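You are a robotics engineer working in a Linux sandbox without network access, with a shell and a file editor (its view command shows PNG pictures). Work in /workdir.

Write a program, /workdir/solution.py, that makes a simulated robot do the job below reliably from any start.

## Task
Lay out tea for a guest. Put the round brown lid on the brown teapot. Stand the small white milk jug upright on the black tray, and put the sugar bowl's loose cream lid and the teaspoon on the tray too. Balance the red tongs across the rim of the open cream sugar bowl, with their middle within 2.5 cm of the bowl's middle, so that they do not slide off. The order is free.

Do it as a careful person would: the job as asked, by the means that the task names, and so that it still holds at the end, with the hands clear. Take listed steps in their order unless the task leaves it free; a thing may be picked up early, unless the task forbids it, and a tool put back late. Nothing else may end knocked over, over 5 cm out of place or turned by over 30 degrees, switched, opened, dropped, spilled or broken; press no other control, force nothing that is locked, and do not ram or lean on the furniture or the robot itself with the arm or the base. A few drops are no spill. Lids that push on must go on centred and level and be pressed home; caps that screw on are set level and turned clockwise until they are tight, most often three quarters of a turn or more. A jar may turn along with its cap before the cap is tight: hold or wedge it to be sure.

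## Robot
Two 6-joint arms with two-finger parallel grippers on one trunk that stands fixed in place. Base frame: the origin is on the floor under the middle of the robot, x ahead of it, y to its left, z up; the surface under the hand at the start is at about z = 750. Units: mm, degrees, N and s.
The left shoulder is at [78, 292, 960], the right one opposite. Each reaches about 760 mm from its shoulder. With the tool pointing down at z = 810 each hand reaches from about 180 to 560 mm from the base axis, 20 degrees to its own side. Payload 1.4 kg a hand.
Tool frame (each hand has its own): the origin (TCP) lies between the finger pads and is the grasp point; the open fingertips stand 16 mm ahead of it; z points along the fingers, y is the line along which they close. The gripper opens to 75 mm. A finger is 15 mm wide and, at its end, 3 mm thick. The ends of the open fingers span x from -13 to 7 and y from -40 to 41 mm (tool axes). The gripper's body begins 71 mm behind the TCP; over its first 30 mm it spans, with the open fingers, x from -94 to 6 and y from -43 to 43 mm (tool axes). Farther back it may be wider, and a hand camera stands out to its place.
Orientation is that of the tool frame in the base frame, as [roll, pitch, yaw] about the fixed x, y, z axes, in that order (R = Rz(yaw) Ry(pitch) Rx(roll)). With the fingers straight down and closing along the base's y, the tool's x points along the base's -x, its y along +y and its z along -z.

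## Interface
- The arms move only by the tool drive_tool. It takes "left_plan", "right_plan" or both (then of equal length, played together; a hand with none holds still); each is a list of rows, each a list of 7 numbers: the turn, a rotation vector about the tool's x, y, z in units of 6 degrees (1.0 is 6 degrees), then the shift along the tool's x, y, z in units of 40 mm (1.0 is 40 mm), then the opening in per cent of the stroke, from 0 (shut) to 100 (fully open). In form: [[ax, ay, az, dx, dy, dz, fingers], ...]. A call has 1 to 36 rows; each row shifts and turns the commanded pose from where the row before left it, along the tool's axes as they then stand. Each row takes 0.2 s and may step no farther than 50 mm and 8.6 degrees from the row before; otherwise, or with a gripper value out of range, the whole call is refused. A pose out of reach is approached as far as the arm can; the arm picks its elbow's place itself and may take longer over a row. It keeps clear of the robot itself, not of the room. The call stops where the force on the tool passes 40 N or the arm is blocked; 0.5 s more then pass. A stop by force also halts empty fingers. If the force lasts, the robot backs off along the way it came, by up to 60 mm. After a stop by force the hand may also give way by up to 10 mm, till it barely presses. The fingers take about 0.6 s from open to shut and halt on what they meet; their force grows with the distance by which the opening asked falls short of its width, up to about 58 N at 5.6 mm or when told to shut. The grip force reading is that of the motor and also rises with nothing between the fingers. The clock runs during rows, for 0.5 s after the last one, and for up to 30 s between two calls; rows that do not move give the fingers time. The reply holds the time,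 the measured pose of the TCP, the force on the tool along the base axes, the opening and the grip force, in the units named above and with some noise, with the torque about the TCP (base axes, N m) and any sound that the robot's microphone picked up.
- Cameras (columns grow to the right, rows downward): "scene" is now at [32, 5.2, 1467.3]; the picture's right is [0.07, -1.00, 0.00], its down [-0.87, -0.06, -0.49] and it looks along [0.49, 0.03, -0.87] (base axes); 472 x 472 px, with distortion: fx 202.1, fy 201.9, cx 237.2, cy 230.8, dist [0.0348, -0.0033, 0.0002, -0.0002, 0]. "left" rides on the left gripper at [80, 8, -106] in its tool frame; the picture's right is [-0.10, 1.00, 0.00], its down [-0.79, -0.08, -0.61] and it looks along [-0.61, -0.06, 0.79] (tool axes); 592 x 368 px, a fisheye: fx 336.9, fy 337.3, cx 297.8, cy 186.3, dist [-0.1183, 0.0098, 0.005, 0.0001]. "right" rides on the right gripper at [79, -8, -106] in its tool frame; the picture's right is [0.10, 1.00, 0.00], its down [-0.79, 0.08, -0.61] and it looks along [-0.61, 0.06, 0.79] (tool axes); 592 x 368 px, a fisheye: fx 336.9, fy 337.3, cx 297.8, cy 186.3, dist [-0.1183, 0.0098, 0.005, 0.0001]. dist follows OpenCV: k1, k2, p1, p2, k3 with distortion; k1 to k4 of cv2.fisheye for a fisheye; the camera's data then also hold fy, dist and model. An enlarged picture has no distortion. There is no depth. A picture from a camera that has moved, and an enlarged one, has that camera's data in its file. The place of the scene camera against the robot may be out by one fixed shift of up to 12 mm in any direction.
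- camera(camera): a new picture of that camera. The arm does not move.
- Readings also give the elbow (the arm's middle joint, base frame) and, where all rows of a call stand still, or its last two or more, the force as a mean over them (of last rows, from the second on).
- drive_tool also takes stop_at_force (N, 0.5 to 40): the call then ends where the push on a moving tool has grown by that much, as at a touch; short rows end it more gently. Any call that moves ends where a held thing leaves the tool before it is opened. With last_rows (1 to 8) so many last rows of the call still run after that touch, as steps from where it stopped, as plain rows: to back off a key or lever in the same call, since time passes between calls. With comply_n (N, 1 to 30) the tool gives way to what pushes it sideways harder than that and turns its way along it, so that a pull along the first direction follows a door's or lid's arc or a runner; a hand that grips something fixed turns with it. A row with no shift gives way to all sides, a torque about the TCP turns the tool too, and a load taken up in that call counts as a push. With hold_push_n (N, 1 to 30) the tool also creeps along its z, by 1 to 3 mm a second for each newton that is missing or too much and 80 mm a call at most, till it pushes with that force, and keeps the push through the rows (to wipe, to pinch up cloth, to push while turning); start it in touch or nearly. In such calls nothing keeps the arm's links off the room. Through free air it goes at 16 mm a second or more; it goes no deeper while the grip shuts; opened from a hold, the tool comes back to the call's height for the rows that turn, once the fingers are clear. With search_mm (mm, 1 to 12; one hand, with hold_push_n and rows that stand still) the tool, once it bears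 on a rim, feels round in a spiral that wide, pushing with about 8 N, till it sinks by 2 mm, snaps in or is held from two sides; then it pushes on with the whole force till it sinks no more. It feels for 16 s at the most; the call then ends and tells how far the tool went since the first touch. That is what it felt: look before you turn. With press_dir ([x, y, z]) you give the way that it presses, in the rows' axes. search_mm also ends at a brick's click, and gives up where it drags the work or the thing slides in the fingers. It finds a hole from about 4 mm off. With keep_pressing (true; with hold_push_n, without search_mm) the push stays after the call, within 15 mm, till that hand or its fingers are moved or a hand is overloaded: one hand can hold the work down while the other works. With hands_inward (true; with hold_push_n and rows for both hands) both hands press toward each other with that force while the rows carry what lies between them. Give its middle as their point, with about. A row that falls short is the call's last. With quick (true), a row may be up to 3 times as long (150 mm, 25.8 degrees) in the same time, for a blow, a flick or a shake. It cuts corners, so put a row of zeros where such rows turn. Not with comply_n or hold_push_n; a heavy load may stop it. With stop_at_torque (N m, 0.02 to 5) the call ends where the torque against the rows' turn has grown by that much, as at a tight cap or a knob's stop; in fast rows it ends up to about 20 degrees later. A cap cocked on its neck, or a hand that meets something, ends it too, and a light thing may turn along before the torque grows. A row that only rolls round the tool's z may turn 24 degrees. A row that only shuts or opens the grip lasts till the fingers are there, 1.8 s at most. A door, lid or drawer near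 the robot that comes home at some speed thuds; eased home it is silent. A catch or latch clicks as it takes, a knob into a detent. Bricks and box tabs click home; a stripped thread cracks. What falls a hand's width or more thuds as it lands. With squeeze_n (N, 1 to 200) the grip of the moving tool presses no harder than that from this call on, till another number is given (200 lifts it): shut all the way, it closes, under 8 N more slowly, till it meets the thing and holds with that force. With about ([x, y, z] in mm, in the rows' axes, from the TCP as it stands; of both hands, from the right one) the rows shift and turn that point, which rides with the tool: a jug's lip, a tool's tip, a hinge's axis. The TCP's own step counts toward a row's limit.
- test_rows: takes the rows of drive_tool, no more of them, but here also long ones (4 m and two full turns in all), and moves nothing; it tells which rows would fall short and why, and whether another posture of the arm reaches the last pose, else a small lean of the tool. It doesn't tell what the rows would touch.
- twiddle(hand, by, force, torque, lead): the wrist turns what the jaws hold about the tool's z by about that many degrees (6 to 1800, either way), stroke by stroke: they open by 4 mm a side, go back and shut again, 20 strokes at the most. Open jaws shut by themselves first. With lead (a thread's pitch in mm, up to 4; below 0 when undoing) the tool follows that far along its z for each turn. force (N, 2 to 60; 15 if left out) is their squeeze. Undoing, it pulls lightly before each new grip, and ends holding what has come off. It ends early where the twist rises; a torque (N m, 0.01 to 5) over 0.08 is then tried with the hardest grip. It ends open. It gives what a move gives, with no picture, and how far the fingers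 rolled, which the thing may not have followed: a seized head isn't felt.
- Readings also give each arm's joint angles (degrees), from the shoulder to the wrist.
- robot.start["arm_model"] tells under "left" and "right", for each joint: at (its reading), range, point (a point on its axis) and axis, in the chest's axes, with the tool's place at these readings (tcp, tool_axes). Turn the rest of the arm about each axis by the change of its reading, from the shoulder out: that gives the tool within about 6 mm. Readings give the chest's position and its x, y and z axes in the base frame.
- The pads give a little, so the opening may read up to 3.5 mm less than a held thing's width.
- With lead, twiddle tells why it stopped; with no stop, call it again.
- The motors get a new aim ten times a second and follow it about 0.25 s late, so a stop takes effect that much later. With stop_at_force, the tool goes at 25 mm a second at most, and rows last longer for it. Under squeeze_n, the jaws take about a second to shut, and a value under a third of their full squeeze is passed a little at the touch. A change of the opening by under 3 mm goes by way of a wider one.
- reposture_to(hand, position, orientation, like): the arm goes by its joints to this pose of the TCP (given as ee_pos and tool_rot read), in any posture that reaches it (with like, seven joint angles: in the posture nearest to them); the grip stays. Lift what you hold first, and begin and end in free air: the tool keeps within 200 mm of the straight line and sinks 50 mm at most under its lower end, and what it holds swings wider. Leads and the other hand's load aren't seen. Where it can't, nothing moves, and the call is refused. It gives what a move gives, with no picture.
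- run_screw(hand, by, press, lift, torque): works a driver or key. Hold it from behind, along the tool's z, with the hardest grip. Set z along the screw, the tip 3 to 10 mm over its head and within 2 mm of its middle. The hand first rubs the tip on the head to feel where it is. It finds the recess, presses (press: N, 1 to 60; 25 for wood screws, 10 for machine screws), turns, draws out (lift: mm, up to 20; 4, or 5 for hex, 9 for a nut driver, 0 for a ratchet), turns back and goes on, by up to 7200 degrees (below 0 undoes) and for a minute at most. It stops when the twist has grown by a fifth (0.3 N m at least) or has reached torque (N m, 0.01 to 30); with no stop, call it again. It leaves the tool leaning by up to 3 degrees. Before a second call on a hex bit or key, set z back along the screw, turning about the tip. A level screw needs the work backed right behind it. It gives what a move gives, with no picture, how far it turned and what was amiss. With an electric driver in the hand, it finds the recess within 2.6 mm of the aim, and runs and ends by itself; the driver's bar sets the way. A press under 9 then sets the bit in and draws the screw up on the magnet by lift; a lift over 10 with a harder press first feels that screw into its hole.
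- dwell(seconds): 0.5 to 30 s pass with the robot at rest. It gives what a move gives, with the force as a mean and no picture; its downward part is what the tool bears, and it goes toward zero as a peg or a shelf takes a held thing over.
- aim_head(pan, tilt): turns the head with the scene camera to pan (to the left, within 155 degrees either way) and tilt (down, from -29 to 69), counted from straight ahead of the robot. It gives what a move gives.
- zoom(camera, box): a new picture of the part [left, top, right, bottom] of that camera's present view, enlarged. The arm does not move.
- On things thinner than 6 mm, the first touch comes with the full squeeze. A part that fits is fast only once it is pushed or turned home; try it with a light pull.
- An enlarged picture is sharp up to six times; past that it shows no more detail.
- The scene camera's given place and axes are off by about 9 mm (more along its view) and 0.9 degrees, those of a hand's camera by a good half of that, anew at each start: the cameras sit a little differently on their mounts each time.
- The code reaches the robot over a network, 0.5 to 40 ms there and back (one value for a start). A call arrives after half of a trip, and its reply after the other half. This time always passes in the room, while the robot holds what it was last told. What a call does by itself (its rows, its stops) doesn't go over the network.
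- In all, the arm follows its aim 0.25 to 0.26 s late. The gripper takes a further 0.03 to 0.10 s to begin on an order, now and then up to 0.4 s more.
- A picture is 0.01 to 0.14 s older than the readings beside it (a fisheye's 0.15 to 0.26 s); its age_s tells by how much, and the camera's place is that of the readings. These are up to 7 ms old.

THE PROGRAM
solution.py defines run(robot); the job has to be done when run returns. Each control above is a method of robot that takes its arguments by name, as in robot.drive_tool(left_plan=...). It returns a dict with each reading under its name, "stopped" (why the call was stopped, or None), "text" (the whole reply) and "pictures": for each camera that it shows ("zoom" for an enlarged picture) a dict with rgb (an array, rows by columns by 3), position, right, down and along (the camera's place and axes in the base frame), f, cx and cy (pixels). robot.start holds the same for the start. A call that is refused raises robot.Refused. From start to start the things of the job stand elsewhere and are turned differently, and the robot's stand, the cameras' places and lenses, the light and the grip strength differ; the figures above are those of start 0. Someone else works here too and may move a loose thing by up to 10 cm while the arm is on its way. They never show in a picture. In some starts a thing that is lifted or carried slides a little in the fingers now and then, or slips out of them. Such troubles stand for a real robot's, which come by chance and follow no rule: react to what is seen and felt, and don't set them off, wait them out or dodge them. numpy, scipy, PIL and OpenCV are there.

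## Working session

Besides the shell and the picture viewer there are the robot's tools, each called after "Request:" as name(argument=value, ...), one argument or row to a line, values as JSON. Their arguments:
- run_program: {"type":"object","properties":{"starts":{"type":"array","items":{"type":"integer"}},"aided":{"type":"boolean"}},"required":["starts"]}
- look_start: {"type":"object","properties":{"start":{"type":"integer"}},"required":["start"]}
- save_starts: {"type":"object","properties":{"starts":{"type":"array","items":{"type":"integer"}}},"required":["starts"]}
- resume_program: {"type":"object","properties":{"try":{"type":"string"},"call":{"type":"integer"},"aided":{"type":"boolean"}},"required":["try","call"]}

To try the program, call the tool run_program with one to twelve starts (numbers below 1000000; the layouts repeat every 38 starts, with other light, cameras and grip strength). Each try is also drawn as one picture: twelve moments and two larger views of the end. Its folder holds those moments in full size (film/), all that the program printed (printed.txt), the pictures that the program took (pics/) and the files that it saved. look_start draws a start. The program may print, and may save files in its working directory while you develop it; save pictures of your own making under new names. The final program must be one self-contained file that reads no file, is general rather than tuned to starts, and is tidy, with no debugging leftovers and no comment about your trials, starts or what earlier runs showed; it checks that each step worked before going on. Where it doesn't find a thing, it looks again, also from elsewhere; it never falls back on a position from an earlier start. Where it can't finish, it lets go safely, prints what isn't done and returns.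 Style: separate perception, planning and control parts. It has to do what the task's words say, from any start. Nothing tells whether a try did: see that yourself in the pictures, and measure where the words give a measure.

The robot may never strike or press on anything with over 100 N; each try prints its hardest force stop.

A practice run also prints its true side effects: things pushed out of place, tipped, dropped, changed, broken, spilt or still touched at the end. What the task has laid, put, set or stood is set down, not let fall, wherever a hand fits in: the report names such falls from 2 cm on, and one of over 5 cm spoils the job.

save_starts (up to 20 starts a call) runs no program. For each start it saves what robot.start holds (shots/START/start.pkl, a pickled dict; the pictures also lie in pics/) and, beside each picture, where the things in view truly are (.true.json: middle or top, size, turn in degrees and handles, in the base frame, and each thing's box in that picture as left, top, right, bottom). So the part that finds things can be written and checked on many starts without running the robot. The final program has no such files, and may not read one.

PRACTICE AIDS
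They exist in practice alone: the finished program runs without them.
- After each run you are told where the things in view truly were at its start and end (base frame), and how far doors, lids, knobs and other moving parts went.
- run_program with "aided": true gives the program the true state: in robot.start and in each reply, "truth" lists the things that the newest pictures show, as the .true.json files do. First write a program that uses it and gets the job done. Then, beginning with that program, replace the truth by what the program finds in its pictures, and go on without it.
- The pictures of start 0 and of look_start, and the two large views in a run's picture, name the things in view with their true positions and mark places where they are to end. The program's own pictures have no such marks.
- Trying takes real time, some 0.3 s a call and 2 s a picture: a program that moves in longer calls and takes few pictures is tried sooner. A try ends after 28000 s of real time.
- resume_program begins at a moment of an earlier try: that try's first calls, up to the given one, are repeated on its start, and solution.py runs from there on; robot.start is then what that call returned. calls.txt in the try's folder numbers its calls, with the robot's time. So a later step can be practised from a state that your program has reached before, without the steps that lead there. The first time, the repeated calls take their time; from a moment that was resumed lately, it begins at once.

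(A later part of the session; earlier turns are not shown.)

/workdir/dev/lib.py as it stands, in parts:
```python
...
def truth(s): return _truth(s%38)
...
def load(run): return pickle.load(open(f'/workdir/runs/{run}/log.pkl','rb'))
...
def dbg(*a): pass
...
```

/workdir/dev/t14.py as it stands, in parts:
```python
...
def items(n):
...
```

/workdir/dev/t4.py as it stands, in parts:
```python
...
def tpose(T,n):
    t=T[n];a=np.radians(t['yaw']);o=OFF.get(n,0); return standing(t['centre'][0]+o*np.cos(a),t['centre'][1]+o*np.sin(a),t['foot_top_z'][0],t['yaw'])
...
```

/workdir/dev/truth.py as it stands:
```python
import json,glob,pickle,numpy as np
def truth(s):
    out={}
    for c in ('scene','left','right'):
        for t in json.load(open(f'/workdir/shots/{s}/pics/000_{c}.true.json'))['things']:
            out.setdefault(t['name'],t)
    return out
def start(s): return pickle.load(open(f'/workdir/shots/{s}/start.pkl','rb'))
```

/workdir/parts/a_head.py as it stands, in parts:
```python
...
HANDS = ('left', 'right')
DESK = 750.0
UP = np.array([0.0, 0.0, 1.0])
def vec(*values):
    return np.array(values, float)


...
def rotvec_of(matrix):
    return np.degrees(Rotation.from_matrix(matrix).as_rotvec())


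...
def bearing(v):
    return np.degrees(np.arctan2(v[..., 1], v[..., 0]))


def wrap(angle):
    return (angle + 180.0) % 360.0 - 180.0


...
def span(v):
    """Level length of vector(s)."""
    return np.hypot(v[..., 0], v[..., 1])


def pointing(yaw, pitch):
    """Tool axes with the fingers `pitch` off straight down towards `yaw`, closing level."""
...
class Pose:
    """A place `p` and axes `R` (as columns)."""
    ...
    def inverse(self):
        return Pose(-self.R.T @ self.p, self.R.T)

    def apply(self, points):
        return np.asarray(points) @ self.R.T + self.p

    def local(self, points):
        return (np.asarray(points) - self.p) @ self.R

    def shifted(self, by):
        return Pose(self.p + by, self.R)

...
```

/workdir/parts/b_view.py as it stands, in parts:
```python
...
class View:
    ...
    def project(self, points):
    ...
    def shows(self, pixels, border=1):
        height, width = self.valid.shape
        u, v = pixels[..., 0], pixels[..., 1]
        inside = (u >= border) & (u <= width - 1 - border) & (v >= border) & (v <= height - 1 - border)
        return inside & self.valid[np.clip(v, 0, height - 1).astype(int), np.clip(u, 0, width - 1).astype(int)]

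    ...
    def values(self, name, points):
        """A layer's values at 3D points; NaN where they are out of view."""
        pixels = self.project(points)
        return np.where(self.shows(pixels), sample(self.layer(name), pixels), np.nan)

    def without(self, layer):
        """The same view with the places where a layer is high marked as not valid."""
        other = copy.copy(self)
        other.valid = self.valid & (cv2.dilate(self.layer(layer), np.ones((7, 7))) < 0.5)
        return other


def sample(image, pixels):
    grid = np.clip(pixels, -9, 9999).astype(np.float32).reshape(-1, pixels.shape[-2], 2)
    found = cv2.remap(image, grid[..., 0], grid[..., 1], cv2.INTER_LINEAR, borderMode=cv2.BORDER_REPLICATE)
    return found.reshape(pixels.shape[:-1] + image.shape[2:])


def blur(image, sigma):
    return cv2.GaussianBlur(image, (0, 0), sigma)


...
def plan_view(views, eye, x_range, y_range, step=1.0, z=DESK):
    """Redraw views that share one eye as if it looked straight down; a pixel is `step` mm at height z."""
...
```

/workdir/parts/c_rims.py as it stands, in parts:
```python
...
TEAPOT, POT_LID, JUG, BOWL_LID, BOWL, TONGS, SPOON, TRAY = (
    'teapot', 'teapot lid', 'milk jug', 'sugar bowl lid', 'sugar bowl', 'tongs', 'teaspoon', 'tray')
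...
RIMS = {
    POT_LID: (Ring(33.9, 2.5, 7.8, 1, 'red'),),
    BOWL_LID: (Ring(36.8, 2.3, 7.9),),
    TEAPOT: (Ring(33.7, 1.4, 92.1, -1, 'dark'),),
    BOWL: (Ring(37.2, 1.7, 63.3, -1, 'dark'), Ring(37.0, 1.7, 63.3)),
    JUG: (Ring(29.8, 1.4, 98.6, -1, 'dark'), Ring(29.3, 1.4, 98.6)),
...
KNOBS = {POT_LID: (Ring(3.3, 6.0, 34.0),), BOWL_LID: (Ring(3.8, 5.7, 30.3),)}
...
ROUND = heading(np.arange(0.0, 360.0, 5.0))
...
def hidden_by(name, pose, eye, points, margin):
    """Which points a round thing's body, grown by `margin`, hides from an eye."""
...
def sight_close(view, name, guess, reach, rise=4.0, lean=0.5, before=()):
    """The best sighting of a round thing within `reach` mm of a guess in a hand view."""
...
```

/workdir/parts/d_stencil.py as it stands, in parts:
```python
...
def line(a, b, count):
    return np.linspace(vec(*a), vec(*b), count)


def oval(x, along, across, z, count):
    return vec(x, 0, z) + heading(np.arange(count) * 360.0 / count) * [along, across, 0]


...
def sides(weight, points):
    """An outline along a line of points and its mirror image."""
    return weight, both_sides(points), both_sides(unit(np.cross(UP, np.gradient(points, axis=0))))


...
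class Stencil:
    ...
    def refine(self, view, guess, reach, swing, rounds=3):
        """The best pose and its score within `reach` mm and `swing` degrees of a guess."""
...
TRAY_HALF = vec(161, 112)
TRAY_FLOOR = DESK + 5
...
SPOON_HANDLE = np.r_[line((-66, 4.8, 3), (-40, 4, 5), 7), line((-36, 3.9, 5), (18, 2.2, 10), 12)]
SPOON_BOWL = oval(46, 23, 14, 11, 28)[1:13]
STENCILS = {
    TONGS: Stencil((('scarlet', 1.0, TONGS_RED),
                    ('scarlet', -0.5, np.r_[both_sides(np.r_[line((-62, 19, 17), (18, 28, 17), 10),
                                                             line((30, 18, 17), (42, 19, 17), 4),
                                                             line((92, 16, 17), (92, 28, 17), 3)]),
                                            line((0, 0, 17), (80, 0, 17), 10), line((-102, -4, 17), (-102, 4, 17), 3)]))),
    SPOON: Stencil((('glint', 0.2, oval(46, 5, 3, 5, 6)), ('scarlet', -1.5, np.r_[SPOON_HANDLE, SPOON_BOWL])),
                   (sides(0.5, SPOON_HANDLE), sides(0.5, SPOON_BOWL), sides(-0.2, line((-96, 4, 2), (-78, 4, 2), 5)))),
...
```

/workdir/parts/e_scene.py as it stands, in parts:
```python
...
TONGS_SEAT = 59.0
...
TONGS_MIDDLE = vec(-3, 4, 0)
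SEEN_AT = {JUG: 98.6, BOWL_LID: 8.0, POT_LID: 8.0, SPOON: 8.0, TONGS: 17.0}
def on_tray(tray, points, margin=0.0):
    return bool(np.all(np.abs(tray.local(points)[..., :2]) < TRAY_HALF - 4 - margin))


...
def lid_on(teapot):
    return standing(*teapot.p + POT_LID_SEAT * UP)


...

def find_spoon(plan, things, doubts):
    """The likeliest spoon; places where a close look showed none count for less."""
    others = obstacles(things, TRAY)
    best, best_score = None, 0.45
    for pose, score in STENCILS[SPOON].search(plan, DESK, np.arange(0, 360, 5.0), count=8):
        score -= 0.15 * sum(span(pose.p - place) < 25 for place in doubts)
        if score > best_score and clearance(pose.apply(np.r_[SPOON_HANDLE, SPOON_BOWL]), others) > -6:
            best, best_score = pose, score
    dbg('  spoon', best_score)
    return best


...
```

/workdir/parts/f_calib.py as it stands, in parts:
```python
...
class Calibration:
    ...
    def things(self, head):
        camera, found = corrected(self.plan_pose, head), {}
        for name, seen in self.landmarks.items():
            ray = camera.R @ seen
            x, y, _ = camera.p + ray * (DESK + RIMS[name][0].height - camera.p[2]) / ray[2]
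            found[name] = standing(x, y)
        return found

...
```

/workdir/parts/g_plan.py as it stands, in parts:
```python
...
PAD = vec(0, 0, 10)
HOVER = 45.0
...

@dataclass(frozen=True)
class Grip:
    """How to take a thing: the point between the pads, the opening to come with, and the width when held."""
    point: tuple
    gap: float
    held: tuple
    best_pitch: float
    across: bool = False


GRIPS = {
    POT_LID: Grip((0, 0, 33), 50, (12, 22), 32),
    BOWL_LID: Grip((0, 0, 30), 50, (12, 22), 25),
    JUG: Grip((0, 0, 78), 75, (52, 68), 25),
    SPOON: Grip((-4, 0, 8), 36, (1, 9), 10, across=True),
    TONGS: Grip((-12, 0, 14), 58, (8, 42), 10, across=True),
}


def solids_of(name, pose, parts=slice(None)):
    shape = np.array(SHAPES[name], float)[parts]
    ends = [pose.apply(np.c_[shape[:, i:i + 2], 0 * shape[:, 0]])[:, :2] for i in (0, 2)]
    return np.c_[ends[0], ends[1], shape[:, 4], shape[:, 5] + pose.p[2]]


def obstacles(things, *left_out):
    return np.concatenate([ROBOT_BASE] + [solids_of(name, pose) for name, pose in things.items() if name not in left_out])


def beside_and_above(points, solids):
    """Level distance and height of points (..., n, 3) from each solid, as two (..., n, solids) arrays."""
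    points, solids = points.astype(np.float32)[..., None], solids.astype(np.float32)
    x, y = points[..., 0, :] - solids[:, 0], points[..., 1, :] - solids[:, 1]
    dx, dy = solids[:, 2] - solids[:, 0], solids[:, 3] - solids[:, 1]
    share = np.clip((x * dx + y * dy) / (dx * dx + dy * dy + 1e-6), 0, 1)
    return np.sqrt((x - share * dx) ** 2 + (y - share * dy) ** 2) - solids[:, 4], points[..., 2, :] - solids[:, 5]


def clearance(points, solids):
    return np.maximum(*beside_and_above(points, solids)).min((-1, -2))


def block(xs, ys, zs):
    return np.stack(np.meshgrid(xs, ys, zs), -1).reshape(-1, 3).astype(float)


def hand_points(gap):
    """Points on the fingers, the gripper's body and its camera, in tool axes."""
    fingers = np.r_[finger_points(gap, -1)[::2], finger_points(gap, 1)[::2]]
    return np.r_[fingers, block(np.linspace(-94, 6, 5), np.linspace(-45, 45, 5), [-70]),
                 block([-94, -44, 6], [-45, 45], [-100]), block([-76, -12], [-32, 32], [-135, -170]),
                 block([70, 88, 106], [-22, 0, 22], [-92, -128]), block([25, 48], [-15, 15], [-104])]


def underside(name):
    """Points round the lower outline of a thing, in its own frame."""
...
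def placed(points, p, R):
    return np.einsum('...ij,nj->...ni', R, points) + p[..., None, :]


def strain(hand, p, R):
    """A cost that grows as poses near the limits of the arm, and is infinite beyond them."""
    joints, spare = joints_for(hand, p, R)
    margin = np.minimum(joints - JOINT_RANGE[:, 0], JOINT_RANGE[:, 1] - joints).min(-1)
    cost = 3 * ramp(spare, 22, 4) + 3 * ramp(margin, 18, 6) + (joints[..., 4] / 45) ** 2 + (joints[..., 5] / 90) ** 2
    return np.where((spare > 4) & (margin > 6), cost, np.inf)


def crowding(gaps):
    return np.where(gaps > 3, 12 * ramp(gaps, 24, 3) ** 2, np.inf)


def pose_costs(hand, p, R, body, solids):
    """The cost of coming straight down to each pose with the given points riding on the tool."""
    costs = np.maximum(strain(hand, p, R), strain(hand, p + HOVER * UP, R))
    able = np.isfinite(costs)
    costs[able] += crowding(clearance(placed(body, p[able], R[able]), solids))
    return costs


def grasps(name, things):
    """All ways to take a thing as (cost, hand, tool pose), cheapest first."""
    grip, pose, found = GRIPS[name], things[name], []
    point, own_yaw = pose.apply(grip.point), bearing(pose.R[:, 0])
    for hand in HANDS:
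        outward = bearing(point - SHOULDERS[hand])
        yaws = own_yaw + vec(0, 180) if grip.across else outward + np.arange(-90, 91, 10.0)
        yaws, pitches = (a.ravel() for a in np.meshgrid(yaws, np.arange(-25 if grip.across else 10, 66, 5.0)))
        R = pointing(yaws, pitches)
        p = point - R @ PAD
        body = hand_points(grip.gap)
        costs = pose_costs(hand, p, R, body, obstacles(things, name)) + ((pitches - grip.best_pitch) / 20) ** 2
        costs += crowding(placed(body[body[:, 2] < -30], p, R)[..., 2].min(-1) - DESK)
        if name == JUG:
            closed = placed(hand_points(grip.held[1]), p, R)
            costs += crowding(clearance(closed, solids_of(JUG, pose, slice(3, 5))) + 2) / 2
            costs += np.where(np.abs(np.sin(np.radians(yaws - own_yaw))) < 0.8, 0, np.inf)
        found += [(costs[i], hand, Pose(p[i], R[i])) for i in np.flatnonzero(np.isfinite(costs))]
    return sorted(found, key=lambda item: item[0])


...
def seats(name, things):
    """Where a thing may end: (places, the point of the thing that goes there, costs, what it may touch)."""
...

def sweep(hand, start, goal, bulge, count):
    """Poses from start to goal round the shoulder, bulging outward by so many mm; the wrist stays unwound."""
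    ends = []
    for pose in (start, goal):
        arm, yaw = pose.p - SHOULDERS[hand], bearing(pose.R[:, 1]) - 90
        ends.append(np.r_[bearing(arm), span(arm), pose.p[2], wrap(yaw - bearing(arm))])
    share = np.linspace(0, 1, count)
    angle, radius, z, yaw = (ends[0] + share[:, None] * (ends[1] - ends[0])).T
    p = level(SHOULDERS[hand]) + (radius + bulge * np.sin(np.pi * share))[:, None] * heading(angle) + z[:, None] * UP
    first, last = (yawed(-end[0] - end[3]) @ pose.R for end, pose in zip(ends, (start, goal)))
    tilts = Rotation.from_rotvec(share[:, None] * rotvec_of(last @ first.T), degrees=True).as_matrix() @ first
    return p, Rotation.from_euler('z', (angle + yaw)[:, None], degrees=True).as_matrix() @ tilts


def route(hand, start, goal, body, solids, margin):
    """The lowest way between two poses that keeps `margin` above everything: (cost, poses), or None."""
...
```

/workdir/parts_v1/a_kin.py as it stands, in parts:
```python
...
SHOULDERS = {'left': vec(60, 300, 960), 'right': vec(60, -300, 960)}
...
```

View /workdir/v/a.png

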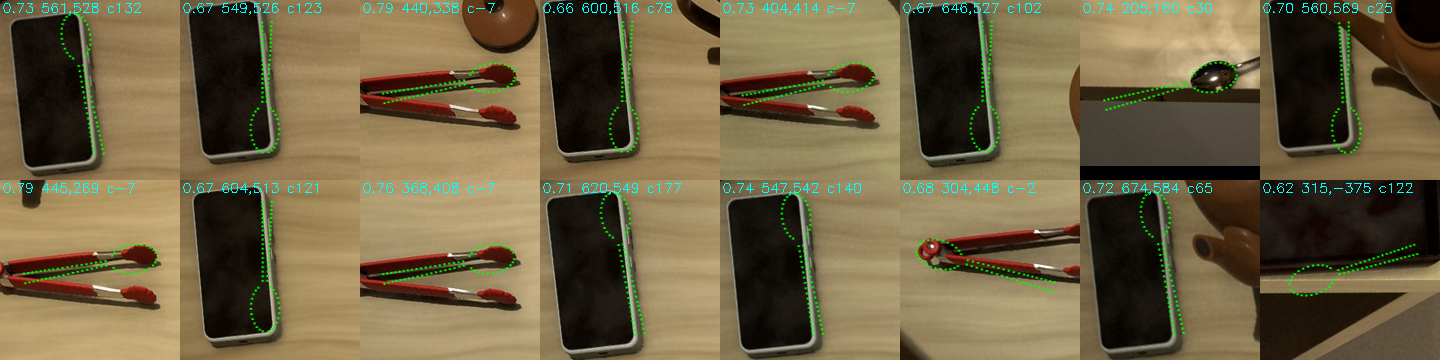

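```bash
cd /workdir && python3 - <<'E'
s=open('parts/d_stencil.py').read()
s=s.replace("('scarlet', -1.5, np.r_[SPOON_HANDLE, SPOON_BOWL]))","('scarlet', -1.5, oval(46, 12, 7, 5, 12)))")
open('parts/d_stencil.py','w').write(s)
s=open('parts/e_scene.py').read()
s=s.replace('''def find_spoon(plan, things, doubts):
    """The likeliest spoon; places where a close look showed none count for less."""
''','''def find_spoon(plan, things, known, doubts):
    """The likeliest spoon: it has like ground on both sides, and no close look has shown its place empty."""
''').replace('''        score -= 0.15 * sum(span(pose.p - place) < 25 for place in doubts)
''','''        sides = [np.nan_to_num(plan.values('light', pose.apply(line((-60, y, 0), (10, y, 0), 15)))) for y in (-10, 10)]
        score -= 0.3 * min(abs(np.median(sides[0] - sides[1])), 1)
        score += 0.1 * bool(known and span(pose.p - known.p) < 25)
        score -= 0.2 * sum(span(pose.p - place) < 25 for place in doubts)
''').replace("find_spoon(plan, things, doubts):\n        things","find_spoon(plan, things, known.get(SPOON), doubts):\n        things").replace("sides = [np.nan","ground = [np.nan").replace("sides[0] - sides[1]","ground[0] - ground[1]")
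s+='''

def bare_places(plan):
    """Places on the near part of the desk round which a plan view shows nothing but the desk."""
    places = block(np.arange(300, 541, 30), np.arange(-150, 301, 30), [DESK])
    patch = np.r_[25 * ROUND[::6], 50 * ROUND[::3], 75 * ROUND[::2]] + places[:, None]
    odd = sum(np.abs(plan.values(layer, patch)) > limit for layer, limit in (('light', 0.6), ('red', 0.12), ('blue', 0.2)))
    return places[(odd > 0).mean(1) < 0.05]


# ---- Close looks ----

def locate(view, name, guess, reach, before=()):
    """The pose of a standing thing within about `reach` mm of a guess in a hand view, or None."""
    if name in RIMS:
        perched = name == POT_LID and guess.p[2] > DESK + 40
        seen = sight_close(view.without('scarlet'), name, guess, reach, 4.0, 8.0 if perched else 0.5, before)
        dbg('  locate', name, seen.support, seen.pose.p - guess.p, seen.pose.R[:2, 2])
        return seen.pose if seen.support > 0.45 else None
    x, y, z = guess.p
    plan = plan_view([view], view.pose.p, (x - 130, x + 130), (y - 130, y + 130), z=z + SEEN_AT[name])
    plan.valid = cv2.erode(plan.valid.astype(np.uint8), np.ones((5, 5))) > 0
    pose, score = STENCILS[name].refine(plan, guess, reach, reach / 2)
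    dbg('  locate', name, score, pose.p - guess.p, wrap(bearing(pose.R[:, 0]) - bearing(guess.R[:, 0])))
    return pose if score > 0.5 else None


def dark_around(view, place, before):
    """Whether a hand view shows the black tray round a place, as far as the things in `before` leave it in sight."""
    points = place + np.concatenate([radius * ROUND[::3] for radius in (15, 30, 42)])
    for other in before:
        points = points[~hidden_by(*other, view.pose.p, points, 4.0)]
    pixels = view.project(points)
    brightness = blur(view.rgb.mean(2), 2)
    seen = sample(brightness, pixels)[view.shows(pixels)] if len(points) else []
    dbg('  tray', len(seen), np.percentile(seen, [20, 50, 80]) if len(seen) else '', np.percentile(brightness[view.valid], [50, 90, 98]))
    return len(seen) < 8 or np.mean(seen < 0.35 * np.percentile(brightness[view.valid], 98)) > 0.6
'''
open('parts/e_scene.py','w').write(s)

s=open('parts/g_plan.py').read()
a=s.index('def grasps(')
b=s.index('def sweep(')
s=s[:a]+'''def support_of(name, z):
    """The thing that bears another whose foot is at height z; None for the desk or the tray."""
    return {POT_LID: TEAPOT, TONGS: BOWL}.get(name) if z > DESK + 30 else None


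def hand_costs(name, p, R, support, things, load=np.zeros((0, 3))):
    """The cost of the open hand's nearness to the desk and the things, with the points of its load."""
    body = hand_points(GRIPS[name].gap)
    upper = placed(body[body[:, 2] < -15], p, R)
    costs = crowding(clearance(placed(np.r_[body, load], p, R), obstacles(things, name, support)))
    costs += crowding(upper[:, body[body[:, 2] < -15, 2] < -30, 2].min(-1) - DESK)
    return costs + crowding(clearance(upper, solids_of(support, things[support]))) if support in things else costs


def grasps(name, things):
    """All ways to take a thing as (cost, hand, tool pose), cheapest first."""
    grip, pose, found = GRIPS[name], things[name], []
    own_yaw, support = bearing(pose.R[:, 0]), support_of(name, pose.p[2])
    for hand in HANDS:
        if grip.across:
            skew, pitch, along, flip = block4(grip.skews, np.arange(-30, 61, 5), grip.slides, (0, 180))
            yaw, costs = own_yaw + flip + skew, (skew / 12) ** 2 + (along / 20) ** 2
        else:
            swing, pitch, along, costs = block4(np.arange(-90, 91, 10), np.arange(10, 66, 5), [0], [0])
            yaw = bearing(pose.p - SHOULDERS[hand]) + swing
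        R = pointing(yaw, pitch)
        p = pose.apply(grip.point + along[:, None] * [1, 0, 0]) - R @ PAD
        costs = costs + ((pitch - grip.best_pitch) / 20) ** 2 + reach_costs(hand, p, R)
        if name == JUG:
            costs[np.abs(np.sin(np.radians(yaw - own_yaw))) > 0.8] = np.inf
        p, R, costs = (a[np.isfinite(costs)] for a in (p, R, costs))
        costs += hand_costs(name, p, R, support, things)
        if name == JUG:
            costs += crowding(clearance(placed(hand_points(grip.held[1]), p, R), solids_of(JUG, pose, slice(3, 5))) + 2) / 2
        found += [(costs[i], hand, Pose(p[i], R[i])) for i in np.flatnonzero(np.isfinite(costs))]
    return sorted(found, key=lambda item: item[0])


@dataclass
class Seats:
    """Places where a point of a thing may be set down, and what each costs."""
    places: np.ndarray
    costs: np.ndarray
    point: np.ndarray = field(default_factory=lambda: np.zeros(3))


GOALS = {POT_LID: TEAPOT, BOWL_LID: TRAY, SPOON: TRAY, JUG: TRAY, TONGS: BOWL}
TRAY_PLACES = {JUG: vec(45, 45, 0), BOWL_LID: vec(0, -45, 0), SPOON: vec(-55, 20, 0)}
HANDY_PLACE = vec(420, 0, DESK)


def final_seats(name, things):
    goal = things[GOALS[name]]
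    if name == POT_LID:
        return Seats(lid_on(goal).p[None], np.zeros(1))
    if name == TONGS:
        return Seats(goal.p[None] + TONGS_SEAT * UP, np.zeros(1), TONGS_MIDDLE)
    places = goal.apply(block(np.arange(-120, 121, 20), np.arange(-72, 73, 18), [TRAY_FLOOR - DESK]))
    return Seats(places, (span(places - goal.p - TRAY_PLACES[name]) / 90) ** 2)


def handy_seats(bare):
    """Places on the bare desk, best where both hands reach with ease."""
    return Seats(bare, (span(bare - HANDY_PLACE) / 70) ** 2)


def placings(name, hand, held, seats, things):
    """Ways to set down a thing that sits at `held` in the tool's axes, as (cost, its pose), cheapest first."""
    places, upright = seats.places, held.R.T
    swings = np.arange(-90, 91, 10.0 if len(places) == 1 else 22.5)
    yaws = bearing(places - SHOULDERS[hand])[:, None] + swings - bearing(upright[:, 1]) + 90
    R = Rotation.from_euler('z', yaws.reshape(-1, 1), degrees=True).as_matrix() @ upright
    p = np.repeat(places, len(swings), 0) - R @ held.apply(seats.point)
    costs = np.repeat(seats.costs, len(swings)) + reach_costs(hand, p, R)
    order = np.argsort(costs)[:min(250, np.isfinite(costs).sum())]
    p, R, costs = p[order], R[order], costs[order]
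    costs += hand_costs(name, p, R, support_of(name, places[0, 2]), things, held.apply(underside(name)))
    return [(costs[i], Pose(p[i], R[i]) @ held) for i in np.argsort(costs) if np.isfinite(costs[i])]


'''+s[b:]
a=s.index('def pose_costs('); b=s.index('def support_of(')
s=s[:a]+'''def reach_costs(hand, p, R):
    """The strain of coming straight down to each pose."""
    return np.maximum(strain(hand, p, R), strain(hand, p + HOVER * UP, R))


'''+s[b:]
s=s.replace('''def hand_points(''','''def block4(*axes):
    return [a.ravel().astype(float) for a in np.meshgrid(*axes)]


def hand_points(''')
s=s.replace('''    across: bool = False
''','''    across: bool = False
    skews: tuple = (0,)
    slides: tuple = (0,)
''').replace("(1, 9), 10, across=True)","(1, 11), 10, True, (-20, -10, 0, 10, 20), (-30, -15, 0, 14))").replace("(8, 42), 10, across=True)","(8, 42), 10, True, (-8, 0, 8), (-12, 0, 12))")
a=s.index('@dataclass\nclass Plan')
s=s[:a]+'''@dataclass
class Move:
    """Take a thing with one hand at `grasp` and set it down on one of the seats."""
    cost: float
    name: str
    hand: str
    grasp: Pose
    seats: Seats
    final: bool = True


LIFT = 28.0


def plan_carry(name, hand, start, held, seats, things):
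    """The cheapest way to bring a held thing over a seat: (cost, the thing's pose there, tool poses), or None."""
    body = np.r_[hand_points(GRIPS[name].held[1]), held.apply(underside(name))]
    for cost, goal in placings(name, hand, held, seats, things)[:4]:
        if way := route(hand, start, (goal @ held.inverse()).shifted(LIFT * UP), body, obstacles(things, name), 20):
            return cost + way[0], goal, way[1]
    return None


def plan_move(name, seats, things, failed):
    """The cheapest move of a thing to one of the seats, or None; grasps like those of failed moves cost more."""
    def with_failures(cost, hand, grasp):
        return cost + 3 * sum(move.name == name and np.linalg.norm(rotvec_of(move.grasp.R.T @ grasp.R)) < 12
                              for move in failed), hand, grasp

    best, tried = None, set()
    for cost, hand, grasp in sorted((with_failures(*item) for item in grasps(name, things)), key=lambda item: item[0]):
        held = grasp.inverse() @ things[name]
        kind = (hand, round(grasp.R[2, 2], 2)) + (() if name in KNOBS else (round(held.R[1, 0] * 2), held.R[0, 0] > 0))
        if best and cost + 1.5 > best.cost:
            break
        if kind not in tried and (carry := plan_carry(name, hand, grasp.shifted(LIFT * UP), held, seats, things)):
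            if not best or cost + carry[0] < best.cost:
                best = Move(cost + carry[0], name, hand, grasp, seats)
        tried.add(kind)
    return best


def choose_move(todo, things, bare, failed):
    """The first easy move, or else the easiest; a thing that can't well go straight to its goal is first put handy."""
    moves = []
    for name in todo:
        if move := plan_move(name, final_seats(name, things), things, failed):
            moves.append(move)
            if move.cost < 9:
                return move
    for name in todo:
        if len(bare) and span(things[name].p - HANDY_PLACE) > 110:
            if move := plan_move(name, handy_seats(bare), things, failed):
                moves.append(replace(move, cost=move.cost + 5, final=False))
    return min(moves, key=lambda move: move.cost, default=None)


def is_done(name, things):
    """Whether a thing is where the job wants it."""
    if name not in things or GOALS[name] not in things:
        return False
    pose, goal = things[name], things[GOALS[name]]
    if GOALS[name] == TRAY:
        return on_tray(goal, pose.apply(underside(name) * (0.8 if name == SPOON else 0.6)))
    middle = pose.apply(TONGS_MIDDLE) if name == TONGS else pose.p
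    return bool(support_of(name, pose.p[2])) and span(middle - goal.p) < 16
'''
open('parts/g_plan.py','w').write(s)
E
cd dev; cat > t11.py <<'E'
from lib import *
from t4 import tpose
def true_things(s):
    T=truth(s); th={n:tpose(T,n) for n in RIMS}; th[SPOON]=tpose(T,SPOON); th[TRAY]=tpose(T,'leather tray'); t=tpose(T,TONGS); th[TONGS]=Pose(t.apply([0,-8,0]),t.R); return th
def desc(P):
    g=P.grasp; return '%s%.0f/%.0f %.1f%s'%(P.hand[0],np.degrees(np.arcsin(-g.R[2,0])),wrap(bearing(g.R[:,1])-90-bearing(g.p-SHOULDERS[P.hand])),P.cost,'' if P.final else ' RELAY')
def bare(th):
    pl=block(np.arange(300, 541, 30), np.arange(-150, 301, 30), [DESK]); return pl[(clearance(pl[:,None],obstacles(th))>70)&~(np.abs(th[TRAY].local(pl)[:,:2])<TRAY_HALF).all(1)]
def sim(s,th):
    o=[]; W=[]
    while (todo:=[n for n in GOALS if not is_done(n,th)]) and len(o)<9:
        m=choose_move(todo,th,bare(th),[])
        if not m: o.append('FAIL '+str(todo)); break
        n=m.name; held=m.grasp.inverse()@th[n]; c=plan_carry(n,m.hand,m.grasp.shifted(LIFT*UP),held,m.seats,th); th[n]=c[1]; W.append((n,[p@held for p in c[2]]))
        o.append({POT_LID:'P',BOWL_LID:'B',SPOON:'S',JUG:'J',TONGS:'T'}[n]+':'+desc(m))
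    return o,W
if __name__=='__main__':
  R={}
  for s in map(int,sys.argv[1:]) if sys.argv[1:] else range(38):
    t0=time.time(); o,W=sim(s,true_things(s)); R[s]=[(n,np.array([p.p for p in w])) for n,w in W]; print(s,' | '.join(o),'%.0fs'%(time.time()-t0),flush=True)
  pickle.dump(R,open('/tmp/routes.pkl','wb'))
E
python3 t11.py
```

```text
0 P:l30/50 4.1 | B:l40/-20 8.1 | S:r10/-29 5.3 | J:r30/20 3.0 | T:l5/66 1.9 1s
1 P:l35/0 1.8 | B:l35/0 3.8 | S:r10/79 4.4 | J:r35/-10 5.3 | T:l5/-89 2.5 1s
2 P:l30/0 2.1 | B:l35/-10 3.9 | S:r5/-73 4.3 | J:r30/-50 6.3 | T:l5/86 2.2 1s
3 P:l45/-41 3.1 | B:l40/30 4.2 | S:l30/24 5.7 | J:r30/-50 6.3 | T:l5/78 2.0 2s
4 P:l30/0 1.9 | B:l30/0 4.4 | S:l25/26 4.3 | J:r30/-10 6.0 | T:l10/63 2.7 2s
5 P:l45/0 2.2 | B:l40/-10 8.9 | S:r15/-1 4.8 | J:r25/40 4.5 | T:l10/66 2.2 1s
6 P:l30/0 2.1 | B:l45/0 7.4 | S:r25/48 8.8 | T:l5/-92 2.6 | J:r25/-20 5.8 RELAY | J:r25/0 12.0 4s
7 P:l30/0 1.9 | B:l35/0 3.3 | S:r5/-47 5.0 | T:l5/-83 2.4 | J:r35/50 8.2 RELAY | J:r40/40 9.3 3s
8 P:l30/-20 2.0 | B:l35/0 4.3 | S:r0/-66 4.7 | J:r30/-50 6.3 | T:l10/62 2.9 1s
9 P:l30/0 2.1 | B:l30/-20 3.7 | S:r15/95 6.0 | T:l5/83 2.2 | J:r55/-10 10.2 4s
10 P:l30/0 2.2 | B:l40/0 3.1 | S:r10/51 2.8 | J:r25/50 4.7 | T:l10/61 2.8 1s
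11 P:l30/0 2.4 | B:l40/-40 5.2 | S:r-15/-109 7.4 | J:r40/-30 7.2 | T:l5/92 2.2 2s
12 P:l50/51 6.3 | B:l40/0 8.2 | S:r15/-79 5.4 | J:r25/-10 4.8 | T:l5/-105 2.9 2s
13 P:l35/0 1.7 | B:l40/0 6.1 | S:r10/45 3.8 | J:r40/-40 6.6 | T:l5/84 2.4 1s
14 P:l40/0 2.0 | B:l30/-30 3.4 | S:l20/27 3.8 | J:l50/40 7.0 | T:l5/74 2.4 1s
15 P:l40/0 2.1 | B:r40/0 2.9 | S:r5/-35 2.2 | J:l50/-20 6.4 | T:l10/66 2.2 1s
16 P:l45/40 3.5 | B:l40/0 2.8 | S:r10/-62 2.4 | T:l10/78 3.4 | J:r55/-20 9.6 RELAY | J:r25/10 8.6 2s
17 P:l45/0 2.9 | B:l40/-40 5.4 | S:l30/40 6.4 | J:r40/-40 6.5 | T:l5/81 2.1 1s
18 P:l35/-20 1.9 | B:l40/0 3.6 | S:r10/23 2.7 | J:l50/-40 6.6 | T:l10/69 2.6 1s
19 P:l30/0 1.9 | B:l20/0 3.8 | S:r10/26 7.3 | T:l5/73 2.5 | J:l30/20 10.8 4s
20 P:l35/-10 2.1 | B:l35/20 3.0 | S:r0/-34 3.4 | J:l55/20 7.6 | T:l10/54 2.1 1s
21 P:l35/0 1.8 | B:l45/0 7.6 | S:r5/-50 4.6 | J:r20/-40 5.3 | T:l10/80 2.3 1s
22 P:l35/-10 1.9 | B:l35/0 4.8 | S:r10/-45 4.4 | J:r20/-30 4.6 | T:l5/79 2.3 1s
23 P:l35/0 2.1 | B:l35/0 3.7 | S:r10/58 4.4 | J:r30/-50 6.6 | T:l5/89 2.4 1s
24 P:l30/-20 2.2 | B:l30/0 3.0 | S:r-5/-43 4.2 | J:r20/-20 5.0 | T:l5/-104 2.8 2s
25 P:l35/0 1.8 | S:r10/-5 2.3 | J:r25/-20 3.5 | T:l5/-86 2.9 | B:l45/0 7.1 RELAY | B:r25/0 7.1 1s
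26 P:l50/0 3.8 | B:l35/0 3.2 | S:l25/49 3.2 | J:l60/0 7.5 | T:l5/73 2.8 1s
27 P:l35/0 2.6 | B:l35/-20 3.3 | S:r10/51 5.6 | J:r25/-10 2.4 | T:l5/88 2.5 1s
28 P:l30/0 2.2 | B:l45/0 8.0 | S:r15/37 2.6 | T:l15/71 2.3 | J:l50/-40 10.5 RELAY | J:l20/-40 9.8 3s
29 P:l30/0 2.1 | B:l35/-10 3.4 | S:l30/16 4.9 | J:r30/-10 5.9 | T:l5/57 3.3 2s
30 P:l25/0 2.1 | B:l35/0 4.3 | S:r10/57 3.8 | J:r20/0 5.0 | T:l5/73 3.4 1s
31 P:l35/0 1.6 | B:r40/30 4.0 | S:l30/-72 6.6 | J:r25/-20 4.1 | T:l5/66 2.9 1s
32 P:l30/0 1.9 | B:l35/0 3.0 | S:l25/-79 4.7 | T:l5/65 3.3 | J:r25/-10 5.8 RELAY | J:r55/-10 10.2 4s
33 S:r10/-15 2.4 | J:r40/-20 4.1 | T:l10/-89 2.4 | P:l30/0 12.4 RELAY | B:l50/-10 15.9 | P:l55/0 17.5 1s
34 P:l35/0 1.9 | S:r10/7 2.1 | J:r30/0 3.5 | T:l5/-82 2.5 | B:l45/0 15.4 RELAY | B:r10/-60 5.8 1s
35 P:l30/0 1.9 | B:l25/0 5.4 | S:r10/1 4.0 | J:r30/20 4.6 | T:l5/58 3.6 1s
36 P:l30/-40 3.1 | B:l40/0 7.8 | S:r20/52 4.1 | J:r50/10 7.8 | T:l10/65 2.0 1s
37 P:l30/0 1.8 | B:l35/-20 2.9 | S:r5/-33 2.3 | J:l40/30 4.5 | T:l10/81 2.4 1s
```

```bash
cd /workdir && python3 - <<'E'
s=open('parts/g_plan.py').read()
s=s.replace('''    seats: Seats
    final: bool = True
''','''    seats: Seats
    goal: Pose
    final: bool = True
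''').replace("Move(cost + carry[0], name, hand, grasp, seats)","Move(cost + carry[0], name, hand, grasp, seats, carry[1])")
s=s.replace('''        if len(bare) and span(things[name].p - HANDY_PLACE) > 110:
            if move := plan_move(name, handy_seats(bare), things, failed):
                moves.append(replace(move, cost=move.cost + 5, final=False))
''','''        if move := len(bare) and plan_move(name, handy_seats(bare), things, failed):
            if then := plan_move(name, final_seats(name, things), {**things, name: move.goal}, failed):
                moves.append(replace(move, cost=max(move.cost, then.cost) + 3, final=False))
''')
open('parts/g_plan.py','w').write(s)
E
cd dev; cat > t22.py <<'E'
import lib,t11
from t11 import *
for order,places in (((POT_LID,JUG,BOWL_LID,SPOON,TONGS),{JUG: vec(45,-20,0), BOWL_LID: vec(0,55,0), SPOON: vec(-55,0,0)}),((POT_LID,BOWL_LID,JUG,SPOON,TONGS),{JUG: vec(45,45,0), BOWL_LID: vec(0,-45,0), SPOON: vec(-55,20,0)}),((POT_LID,BOWL_LID,SPOON,JUG,TONGS),{JUG: vec(45,45,0), BOWL_LID: vec(0,-45,0), SPOON: vec(-55,20,0)}))[int(sys.argv[1])::2]:
    G=dict(GOALS); GOALS.clear(); GOALS.update({n:G[n] for n in order}); TRAY_PLACES.update(places); tot=[]
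    print(order)
    for s in range(38):
        o,W=sim(s,true_things(s)); c=[float(x.split()[1]) if 'FAIL' not in x else 30 for x in o]; tot.append((sum(c),max(c)))
        if max(c)>8.5: print('  ',s,' | '.join(o))
    print(np.mean(tot,0))
E
python3 t22.py 0 > /tmp/o0 & python3 t22.py 1 > /tmp/o1; wait; cat /tmp/o0 /tmp/o1; python3 - <<'E'
import sys; sys.path.insert(0,'/workdir/dev')
from t11 import *
for s in (6,19,28,32,33,34): print(s,{n:np.r_[p.p[:2],bearing(p.R[:,0])].round().astype(int).tolist() for n,p in true_things(s).items()})
E
```

```text
('teapot lid', 'milk jug', 'sugar bowl lid', 'teaspoon', 'tongs')
   0 P:l30/50 4.1 | J:r30/30 2.4 | B:l40/0 3.6 | T:l5/66 1.9 | S:r5/-49 9.4
   2 P:l30/0 2.1 | J:r25/-10 2.5 | B:l30/0 2.3 | T:l5/86 2.2 | S:r5/-53 13.6
   3 P:l45/-41 3.1 | J:r25/-10 2.5 | B:l35/30 2.7 | T:l5/78 2.0 | S:r5/-59 9.9
   4 P:l30/0 1.9 | J:r30/-20 2.7 | B:l30/0 2.3 | T:l10/63 2.7 | S:r5/-57 10.1
   5 P:l45/0 2.2 | J:r25/30 2.3 | B:l40/0 2.6 | T:l10/66 2.2 | S:r5/-1 9.1
   6 P:l30/0 2.1 | J:r25/-20 2.4 | B:l45/0 3.5 | T:l5/-92 2.6 | S:l10/-38 14.8 RELAY | S:l30/23 11.8
   7 P:l30/0 1.9 | J:r35/50 4.2 | B:l30/0 2.7 | T:l5/-83 2.4 | S:l0/-105 18.0 RELAY | S:r5/61 13.7
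   8 P:l30/-20 2.0 | J:r30/-50 3.2 | B:l35/0 2.3 | T:l10/62 2.9 | S:r10/-45 10.2
   9 P:l30/0 2.1 | J:r25/-20 2.6 | B:l25/-10 2.2 | T:l5/83 2.2 | S:r-5/-95 15.1
   10 P:l30/0 2.2 | J:r25/50 2.9 | B:l25/0 2.2 | T:l10/61 2.8 | S:r5/50 10.9
   11 P:l30/0 2.4 | J:r25/-30 2.9 | B:l30/-30 2.9 | T:l5/92 2.2 | S:r-15/-109 9.4
   12 P:l50/51 6.3 | J:r25/-20 2.4 | B:l40/0 2.8 | T:l5/-105 2.9 | S:r5/-79 9.8
   13 P:l35/0 1.7 | J:l45/-10 4.4 | S:r5/45 7.2 | T:l5/84 2.4 | B:l35/0 23.8 RELAY | B:r50/0 20.8
   14 P:l40/0 2.0 | J:l35/20 2.9 | T:l5/74 2.4 | S:r5/-62 9.6 | B:l25/40 13.3
   17 P:l45/0 2.9 | J:r35/-20 2.9 | B:l35/30 2.7 | T:l5/81 2.1 | S:r35/-35 15.9
   18 P:l35/-20 1.9 | J:r35/40 3.5 | B:l40/0 3.0 | T:l10/69 2.6 | S:r5/23 9.7
   19 P:l30/0 1.9 | J:r25/-20 2.5 | B:l25/0 2.2 | T:l5/73 2.5 | S:r5/26 12.9
   21 P:l35/0 1.8 | J:r25/-10 2.3 | B:l45/0 3.2 | T:l10/80 2.3 | S:r0/-62 10.1
   22 P:l35/-10 1.9 | J:r25/-30 2.4 | B:l35/0 2.8 | T:l5/79 2.3 | S:r-5/-65 13.1
   23 P:l35/0 2.1 | J:r25/-10 2.5 | B:l35/0 2.1 | T:l5/89 2.4 | S:r-20/-111 9.8
   24 P:l30/-20 2.2 | J:r25/-20 2.5 | B:l25/0 2.0 | T:l5/-104 2.8 | S:r-5/-43 11.3
   25 P:l35/0 1.8 | J:r25/-10 2.5 | B:l45/0 3.2 | T:l5/-86 2.9 | S:r10/-5 10.3
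   26 P:l50/0 3.8 | J:l45/0 3.2 | B:l35/0 3.3 | T:l5/73 2.8 | S:r5/-15 10.8
   27 P:l35/0 2.6 | J:r25/-20 1.9 | B:l30/-10 2.8 | T:l5/88 2.5 | S:l10/-55 10.8 RELAY | S:r5/-79 7.8
   28 P:l30/0 2.2 | J:l50/-40 5.6 | B:l45/0 3.4 | T:l15/71 2.3 | S:r20/17 10.7
   29 P:l30/0 2.1 | J:r35/-20 3.0 | B:l30/0 2.3 | T:l5/57 3.3 | S:r10/-76 13.5
   31 P:l35/0 1.6 | J:r25/-20 1.9 | B:r35/0 2.5 | T:l5/66 2.9 | S:r40/38 13.9
   32 P:l30/0 1.9 | J:r25/-10 2.4 | B:l30/0 3.8 | T:l5/65 3.3 | S:r5/15 11.5
   33 J:r40/-20 3.3 | S:r10/-15 3.4 | T:l10/-89 2.4 | P:l55/0 13.3 | B:l50/-10 16.4 RELAY | B:r10/0 11.5
   34 P:l35/0 1.9 | J:r30/0 2.6 | B:l45/0 4.3 | T:l5/-82 2.5 | S:r35/-3 17.0
   35 P:l30/0 1.9 | J:r30/20 2.6 | B:l30/0 2.5 | T:l5/58 3.6 | S:r5/1 9.5
   36 P:l30/-40 3.1 | J:r50/10 3.8 | B:l40/0 3.4 | T:l10/65 2.0 | S:r5/51 9.4
[24.36 11.47]
('teapot lid', 'sugar bowl lid', 'teaspoon', 'milk jug', 'tongs')
   5 P:l45/0 2.2 | B:l40/-10 8.9 | S:r15/-1 4.8 | J:r25/40 4.5 | T:l10/66 2.2
   6 P:l30/0 2.1 | B:l45/0 7.4 | S:r25/48 8.8 | T:l5/-92 2.6 | J:r25/-10 12.0
   7 P:l30/0 1.9 | B:l35/0 3.3 | S:r5/-47 5.0 | T:l5/-83 2.4 | J:l65/-30 12.0
   9 P:l30/0 2.1 | B:l30/-20 3.7 | S:r15/95 6.0 | T:l5/83 2.2 | J:r55/-10 10.2
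   16 P:l45/40 3.5 | B:l40/0 2.8 | S:r10/-62 2.4 | T:l10/78 3.4 | J:r55/-20 11.3
   19 P:l30/0 1.9 | B:l20/0 3.8 | S:r10/26 7.3 | T:l5/73 2.5 | J:l30/20 10.8
   25 P:l35/0 1.8 | S:r10/-5 2.3 | J:r25/-20 3.5 | T:l5/-86 2.9 | B:l45/0 10.1 RELAY | B:r25/0 7.1
   28 P:l30/0 2.2 | B:l45/0 8.0 | S:r15/37 2.6 | T:l15/71 2.3 | J:l50/-40 12.8 RELAY | J:l20/-40 9.8
   32 P:l30/0 1.9 | B:l35/0 3.0 | S:l25/-79 4.7 | T:l5/65 3.3 | J:r55/-20 9.8
   33 S:r10/-15 2.4 | J:r40/-20 4.1 | T:l10/-89 2.4 | P:l55/0 13.3 | B:l50/-10 15.8
   34 P:l35/0 1.9 | S:r10/7 2.1 | J:r30/0 3.5 | T:l5/-82 2.5 | B:l45/0 13.4 RELAY | B:r10/-60 5.8
[22.08  7.86]
('teapot lid', 'sugar bowl lid', 'milk jug', 'teaspoon', 'tongs')
   1 P:l35/0 1.8 | B:l35/0 3.8 | J:r35/-20 3.4 | T:l5/-89 2.5 | S:r-10/-101 15.0
   2 P:l30/0 2.1 | B:l35/-10 3.9 | J:r30/-20 3.7 | T:l5/86 2.2 | S:r0/-93 13.0
   3 P:l45/-41 3.1 | B:l40/30 4.2 | J:r25/-10 3.3 | T:l5/78 2.0 | S:r20/-59 10.7
   4 P:l30/0 1.9 | B:l30/0 4.4 | J:l30/20 3.3 | T:l10/63 2.7 | S:r25/-57 10.8
   5 P:l45/0 2.2 | B:l40/-10 8.9 | J:r25/30 3.1 | S:r20/-1 8.8 | T:l10/66 2.2
   6 P:l30/0 2.1 | B:l45/0 7.4 | J:r40/-10 4.8 | T:l5/-92 2.6 | S:l10/-38 12.8 RELAY | S:r5/-62 9.8
   7 P:l30/0 1.9 | B:l35/0 3.3 | S:r5/-47 5.0 | T:l5/-83 2.4 | J:l65/-30 12.0
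   8 P:l30/-20 2.0 | B:l35/0 4.3 | J:r30/-50 4.6 | T:l10/62 2.9 | S:r15/-85 16.3
   9 P:l30/0 2.1 | B:l30/-20 3.7 | J:r30/-20 3.7 | T:l5/83 2.2 | S:r-10/-75 13.0
   10 P:l30/0 2.2 | B:l40/0 3.1 | J:r25/50 2.8 | T:l10/61 2.8 | S:l15/-48 12.1
   11 P:l30/0 2.4 | B:l40/-40 5.2 | J:r40/-20 7.3 | S:r-15/-109 9.0 | T:l5/92 2.2
   12 P:l50/51 6.3 | B:l40/0 8.2 | J:l35/20 3.4 | T:l5/-105 2.9 | S:r20/-80 11.7
   14 P:l40/0 2.0 | B:l30/-30 3.4 | J:l35/20 3.1 | T:l5/74 2.4 | S:r10/-62 11.4
   16 P:l45/40 3.5 | B:l40/0 2.8 | J:r55/-20 4.6 | T:l10/78 3.4 | S:l25/20 13.3
   17 P:l45/0 2.9 | B:l40/-40 5.4 | J:r35/-20 4.1 | T:l5/81 2.1 | S:r30/-35 9.8 RELAY | S:r5/0 6.8
   18 P:l35/-20 1.9 | B:l40/0 3.6 | J:r40/51 4.7 | T:l10/69 2.6 | S:l30/-66 14.1
   19 P:l30/0 1.9 | B:l20/0 3.8 | J:r30/-20 3.8 | T:l5/73 2.5 | S:l25/-36 13.7
   20 P:l35/-10 2.1 | B:l35/20 3.0 | J:l40/20 2.6 | T:l10/54 2.1 | S:r0/-34 10.0
   21 P:l35/0 1.8 | B:l45/0 7.6 | J:r25/-10 3.1 | T:l10/80 2.3 | S:r-25/-73 16.7
   22 P:l35/-10 1.9 | B:l35/0 4.8 | J:r20/-30 2.9 | T:l5/79 2.3 | S:l35/38 11.5
   23 P:l35/0 2.1 | B:l35/0 3.7 | J:r30/-20 3.7 | T:l5/89 2.4 | S:l35/-20 14.6
   24 P:l30/-20 2.2 | B:l30/0 3.0 | J:l30/30 2.0 | T:l5/-104 2.8 | S:l10/-98 13.1
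   25 P:l35/0 1.8 | J:r25/-20 2.2 | T:l5/-86 2.9 | B:l45/0 9.2 RELAY | B:r10/0 6.2 | S:r15/-5 14.6
   26 P:l50/0 3.8 | B:l35/0 3.2 | J:l45/0 3.0 | T:l5/73 2.8 | S:r10/-35 9.8
   28 P:l30/0 2.2 | B:l45/0 8.0 | J:r50/40 5.8 | T:l15/71 2.3 | S:r20/39 12.4
   29 P:l30/0 2.1 | B:l35/-10 3.4 | J:l35/20 3.4 | T:l5/57 3.3 | S:r30/-76 12.0
   30 P:l25/0 2.1 | B:l35/0 4.3 | J:r25/-10 2.9 | T:l5/73 3.4 | S:r-5/-111 12.6
   31 P:l35/0 1.6 | B:r40/30 4.0 | J:r25/-20 1.6 | T:l5/66 2.9 | S:l30/-72 13.9
   32 P:l30/0 1.9 | B:l35/0 3.0 | J:r25/0 2.4 | T:l5/65 3.3 | S:l15/-79 15.1
   33 J:l40/20 2.8 | S:r5/-15 8.6 | T:l10/-89 2.4 | P:l55/0 13.3 | B:l50/-10 16.4 RELAY | B:r10/0 7.1
   34 P:l35/0 1.9 | J:r30/0 2.3 | S:r10/7 8.9 | T:l5/-82 2.5 | B:l45/0 17.3 RELAY | B:l35/20 14.3
   35 P:l30/0 1.9 | B:l25/0 5.4 | J:r30/20 3.1 | T:l5/58 3.6 | S:l25/90 10.1
   36 P:l30/-40 3.1 | B:l40/0 7.8 | J:r50/10 4.1 | T:l10/65 2.0 | S:l10/-33 11.9 RELAY | S:r-15/101 8.9
   37 P:l30/0 1.8 | B:l35/-20 2.9 | J:r25/-20 3.4 | T:l10/81 2.4 | S:l35/55 16.9 RELAY | S:r20/-45 13.9
[27.66 12.18]
6 {'teapot lid': [548, 118, 101], 'sugar bowl lid': [661, 59, -21], 'teapot': [603, 377, -94], 'sugar bowl': [313, 125, 150], 'milk jug': [540, -60, 0], 'teaspoon': [451, 78, -68], 'tray': [340, -292, 94], 'tongs': [463, 301, -90]}
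19 {'teapot lid': [532, 199, -72], 'sugar bowl lid': [555, 95, 177], 'teapot': [562, 453, -94], 'sugar bowl': [310, 332, -161], 'milk jug': [490, -10, 0], 'teaspoon': [227, 86, 111], 'tray': [360, -220, -90], 'tongs': [395, 393, -90]}
28 {'teapot lid': [601, 252, 20], 'sugar bowl lid': [669, 91, -88], 'teapot': [573, 445, 94], 'sugar bowl': [416, 168, 56], 'milk jug': [607, -9, -90], 'teaspoon': [322, 89, 93], 'tray': [410, -220, -90], 'tongs': [444, 424, -90]}
32 {'teapot lid': [452, 129, -5], 'sugar bowl lid': [495, 16, -165], 'teapot': [580, 350, 0], 'sugar bowl': [264, 243, -80], 'milk jug': [528, -92, -178], 'teaspoon': [383, -8, 57], 'tray': [297, -272, 84], 'tongs': [341, 417, -90]}
33 {'teapot lid': [643, 282, -13], 'sugar bowl lid': [706, 108, 139], 'teapot': [713, 479, -10], 'sugar bowl': [473, 135, 99], 'milk jug': [590, -10, 0], 'teaspoon': [447, -51, 17], 'tray': [415, -266, 93], 'tongs': [545, 276, -90]}
34 {'teapot lid': [566, 141, -125], 'sugar bowl lid': [687, 109, 120], 'teapot': [632, 338, -83], 'sugar bowl': [386, 61, 155], 'milk jug': [559, -49, 22], 'teaspoon': [385, -77, 41], 'tray': [400, -335, 85], 'tongs': [337, 250, -90]}
```

```bash
cd /workdir/dev; cat > t22.py <<'E'
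import lib,t11
from t11 import *
V=[((45,0),(-30,110),(0,-120)),((45,60),(-50,90),(0,-110)),((50,-20),(0,110),(-50,-100)),((30,0),(-50,120),(-20,-140)),((50,80),(-60,60),(0,-90)),((0,-20),(0,130),(0,-140)),((50,30),(-70,100),(-50,-90)),((60,-60),(20,100),(-70,-30))]
for v in V[int(sys.argv[1])::2]:
    TRAY_PLACES.update({n:vec(*p,0) for n,p in zip((JUG,BOWL_LID,SPOON),v)}); tot=[]
    for s in range(38):
        o,W=sim(s,true_things(s)); c=[float(x.split()[1]) if 'FAIL' not in x else 30 for x in o]; tot.append((sum(c),max(c),len(c)))
    print(v,np.mean(tot,0),(np.array(tot)[:,1]>9).sum(),flush=True)
E
cp -r /workdir/parts /tmp/parts_snap; (python3 t22.py 0 > /tmp/o0 & python3 t22.py 1 > /tmp/o1; wait); cat /tmp/o0 /tmp/o1
```

```text
((45, 0), (-30, 110), (0, -120)) [16.61  5.25  5.  ] 1
((50, -20), (0, 110), (-50, -100)) [17.51  5.62  5.05] 3
((50, 80), (-60, 60), (0, -90)) [17.97  5.72  5.03] 2
((50, 30), (-70, 100), (-50, -90)) [17.67  5.61  5.03] 2
((45, 60), (-50, 90), (0, -110)) [17.25  5.41  5.03] 2
((30, 0), (-50, 120), (-20, -140)) [16.85  5.42  5.  ] 2
((0, -20), (0, 130), (0, -140)) [16.99  5.47  5.  ] 2
((60, -60), (20, 100), (-70, -30)) [17.97  5.84  5.05] 2
```

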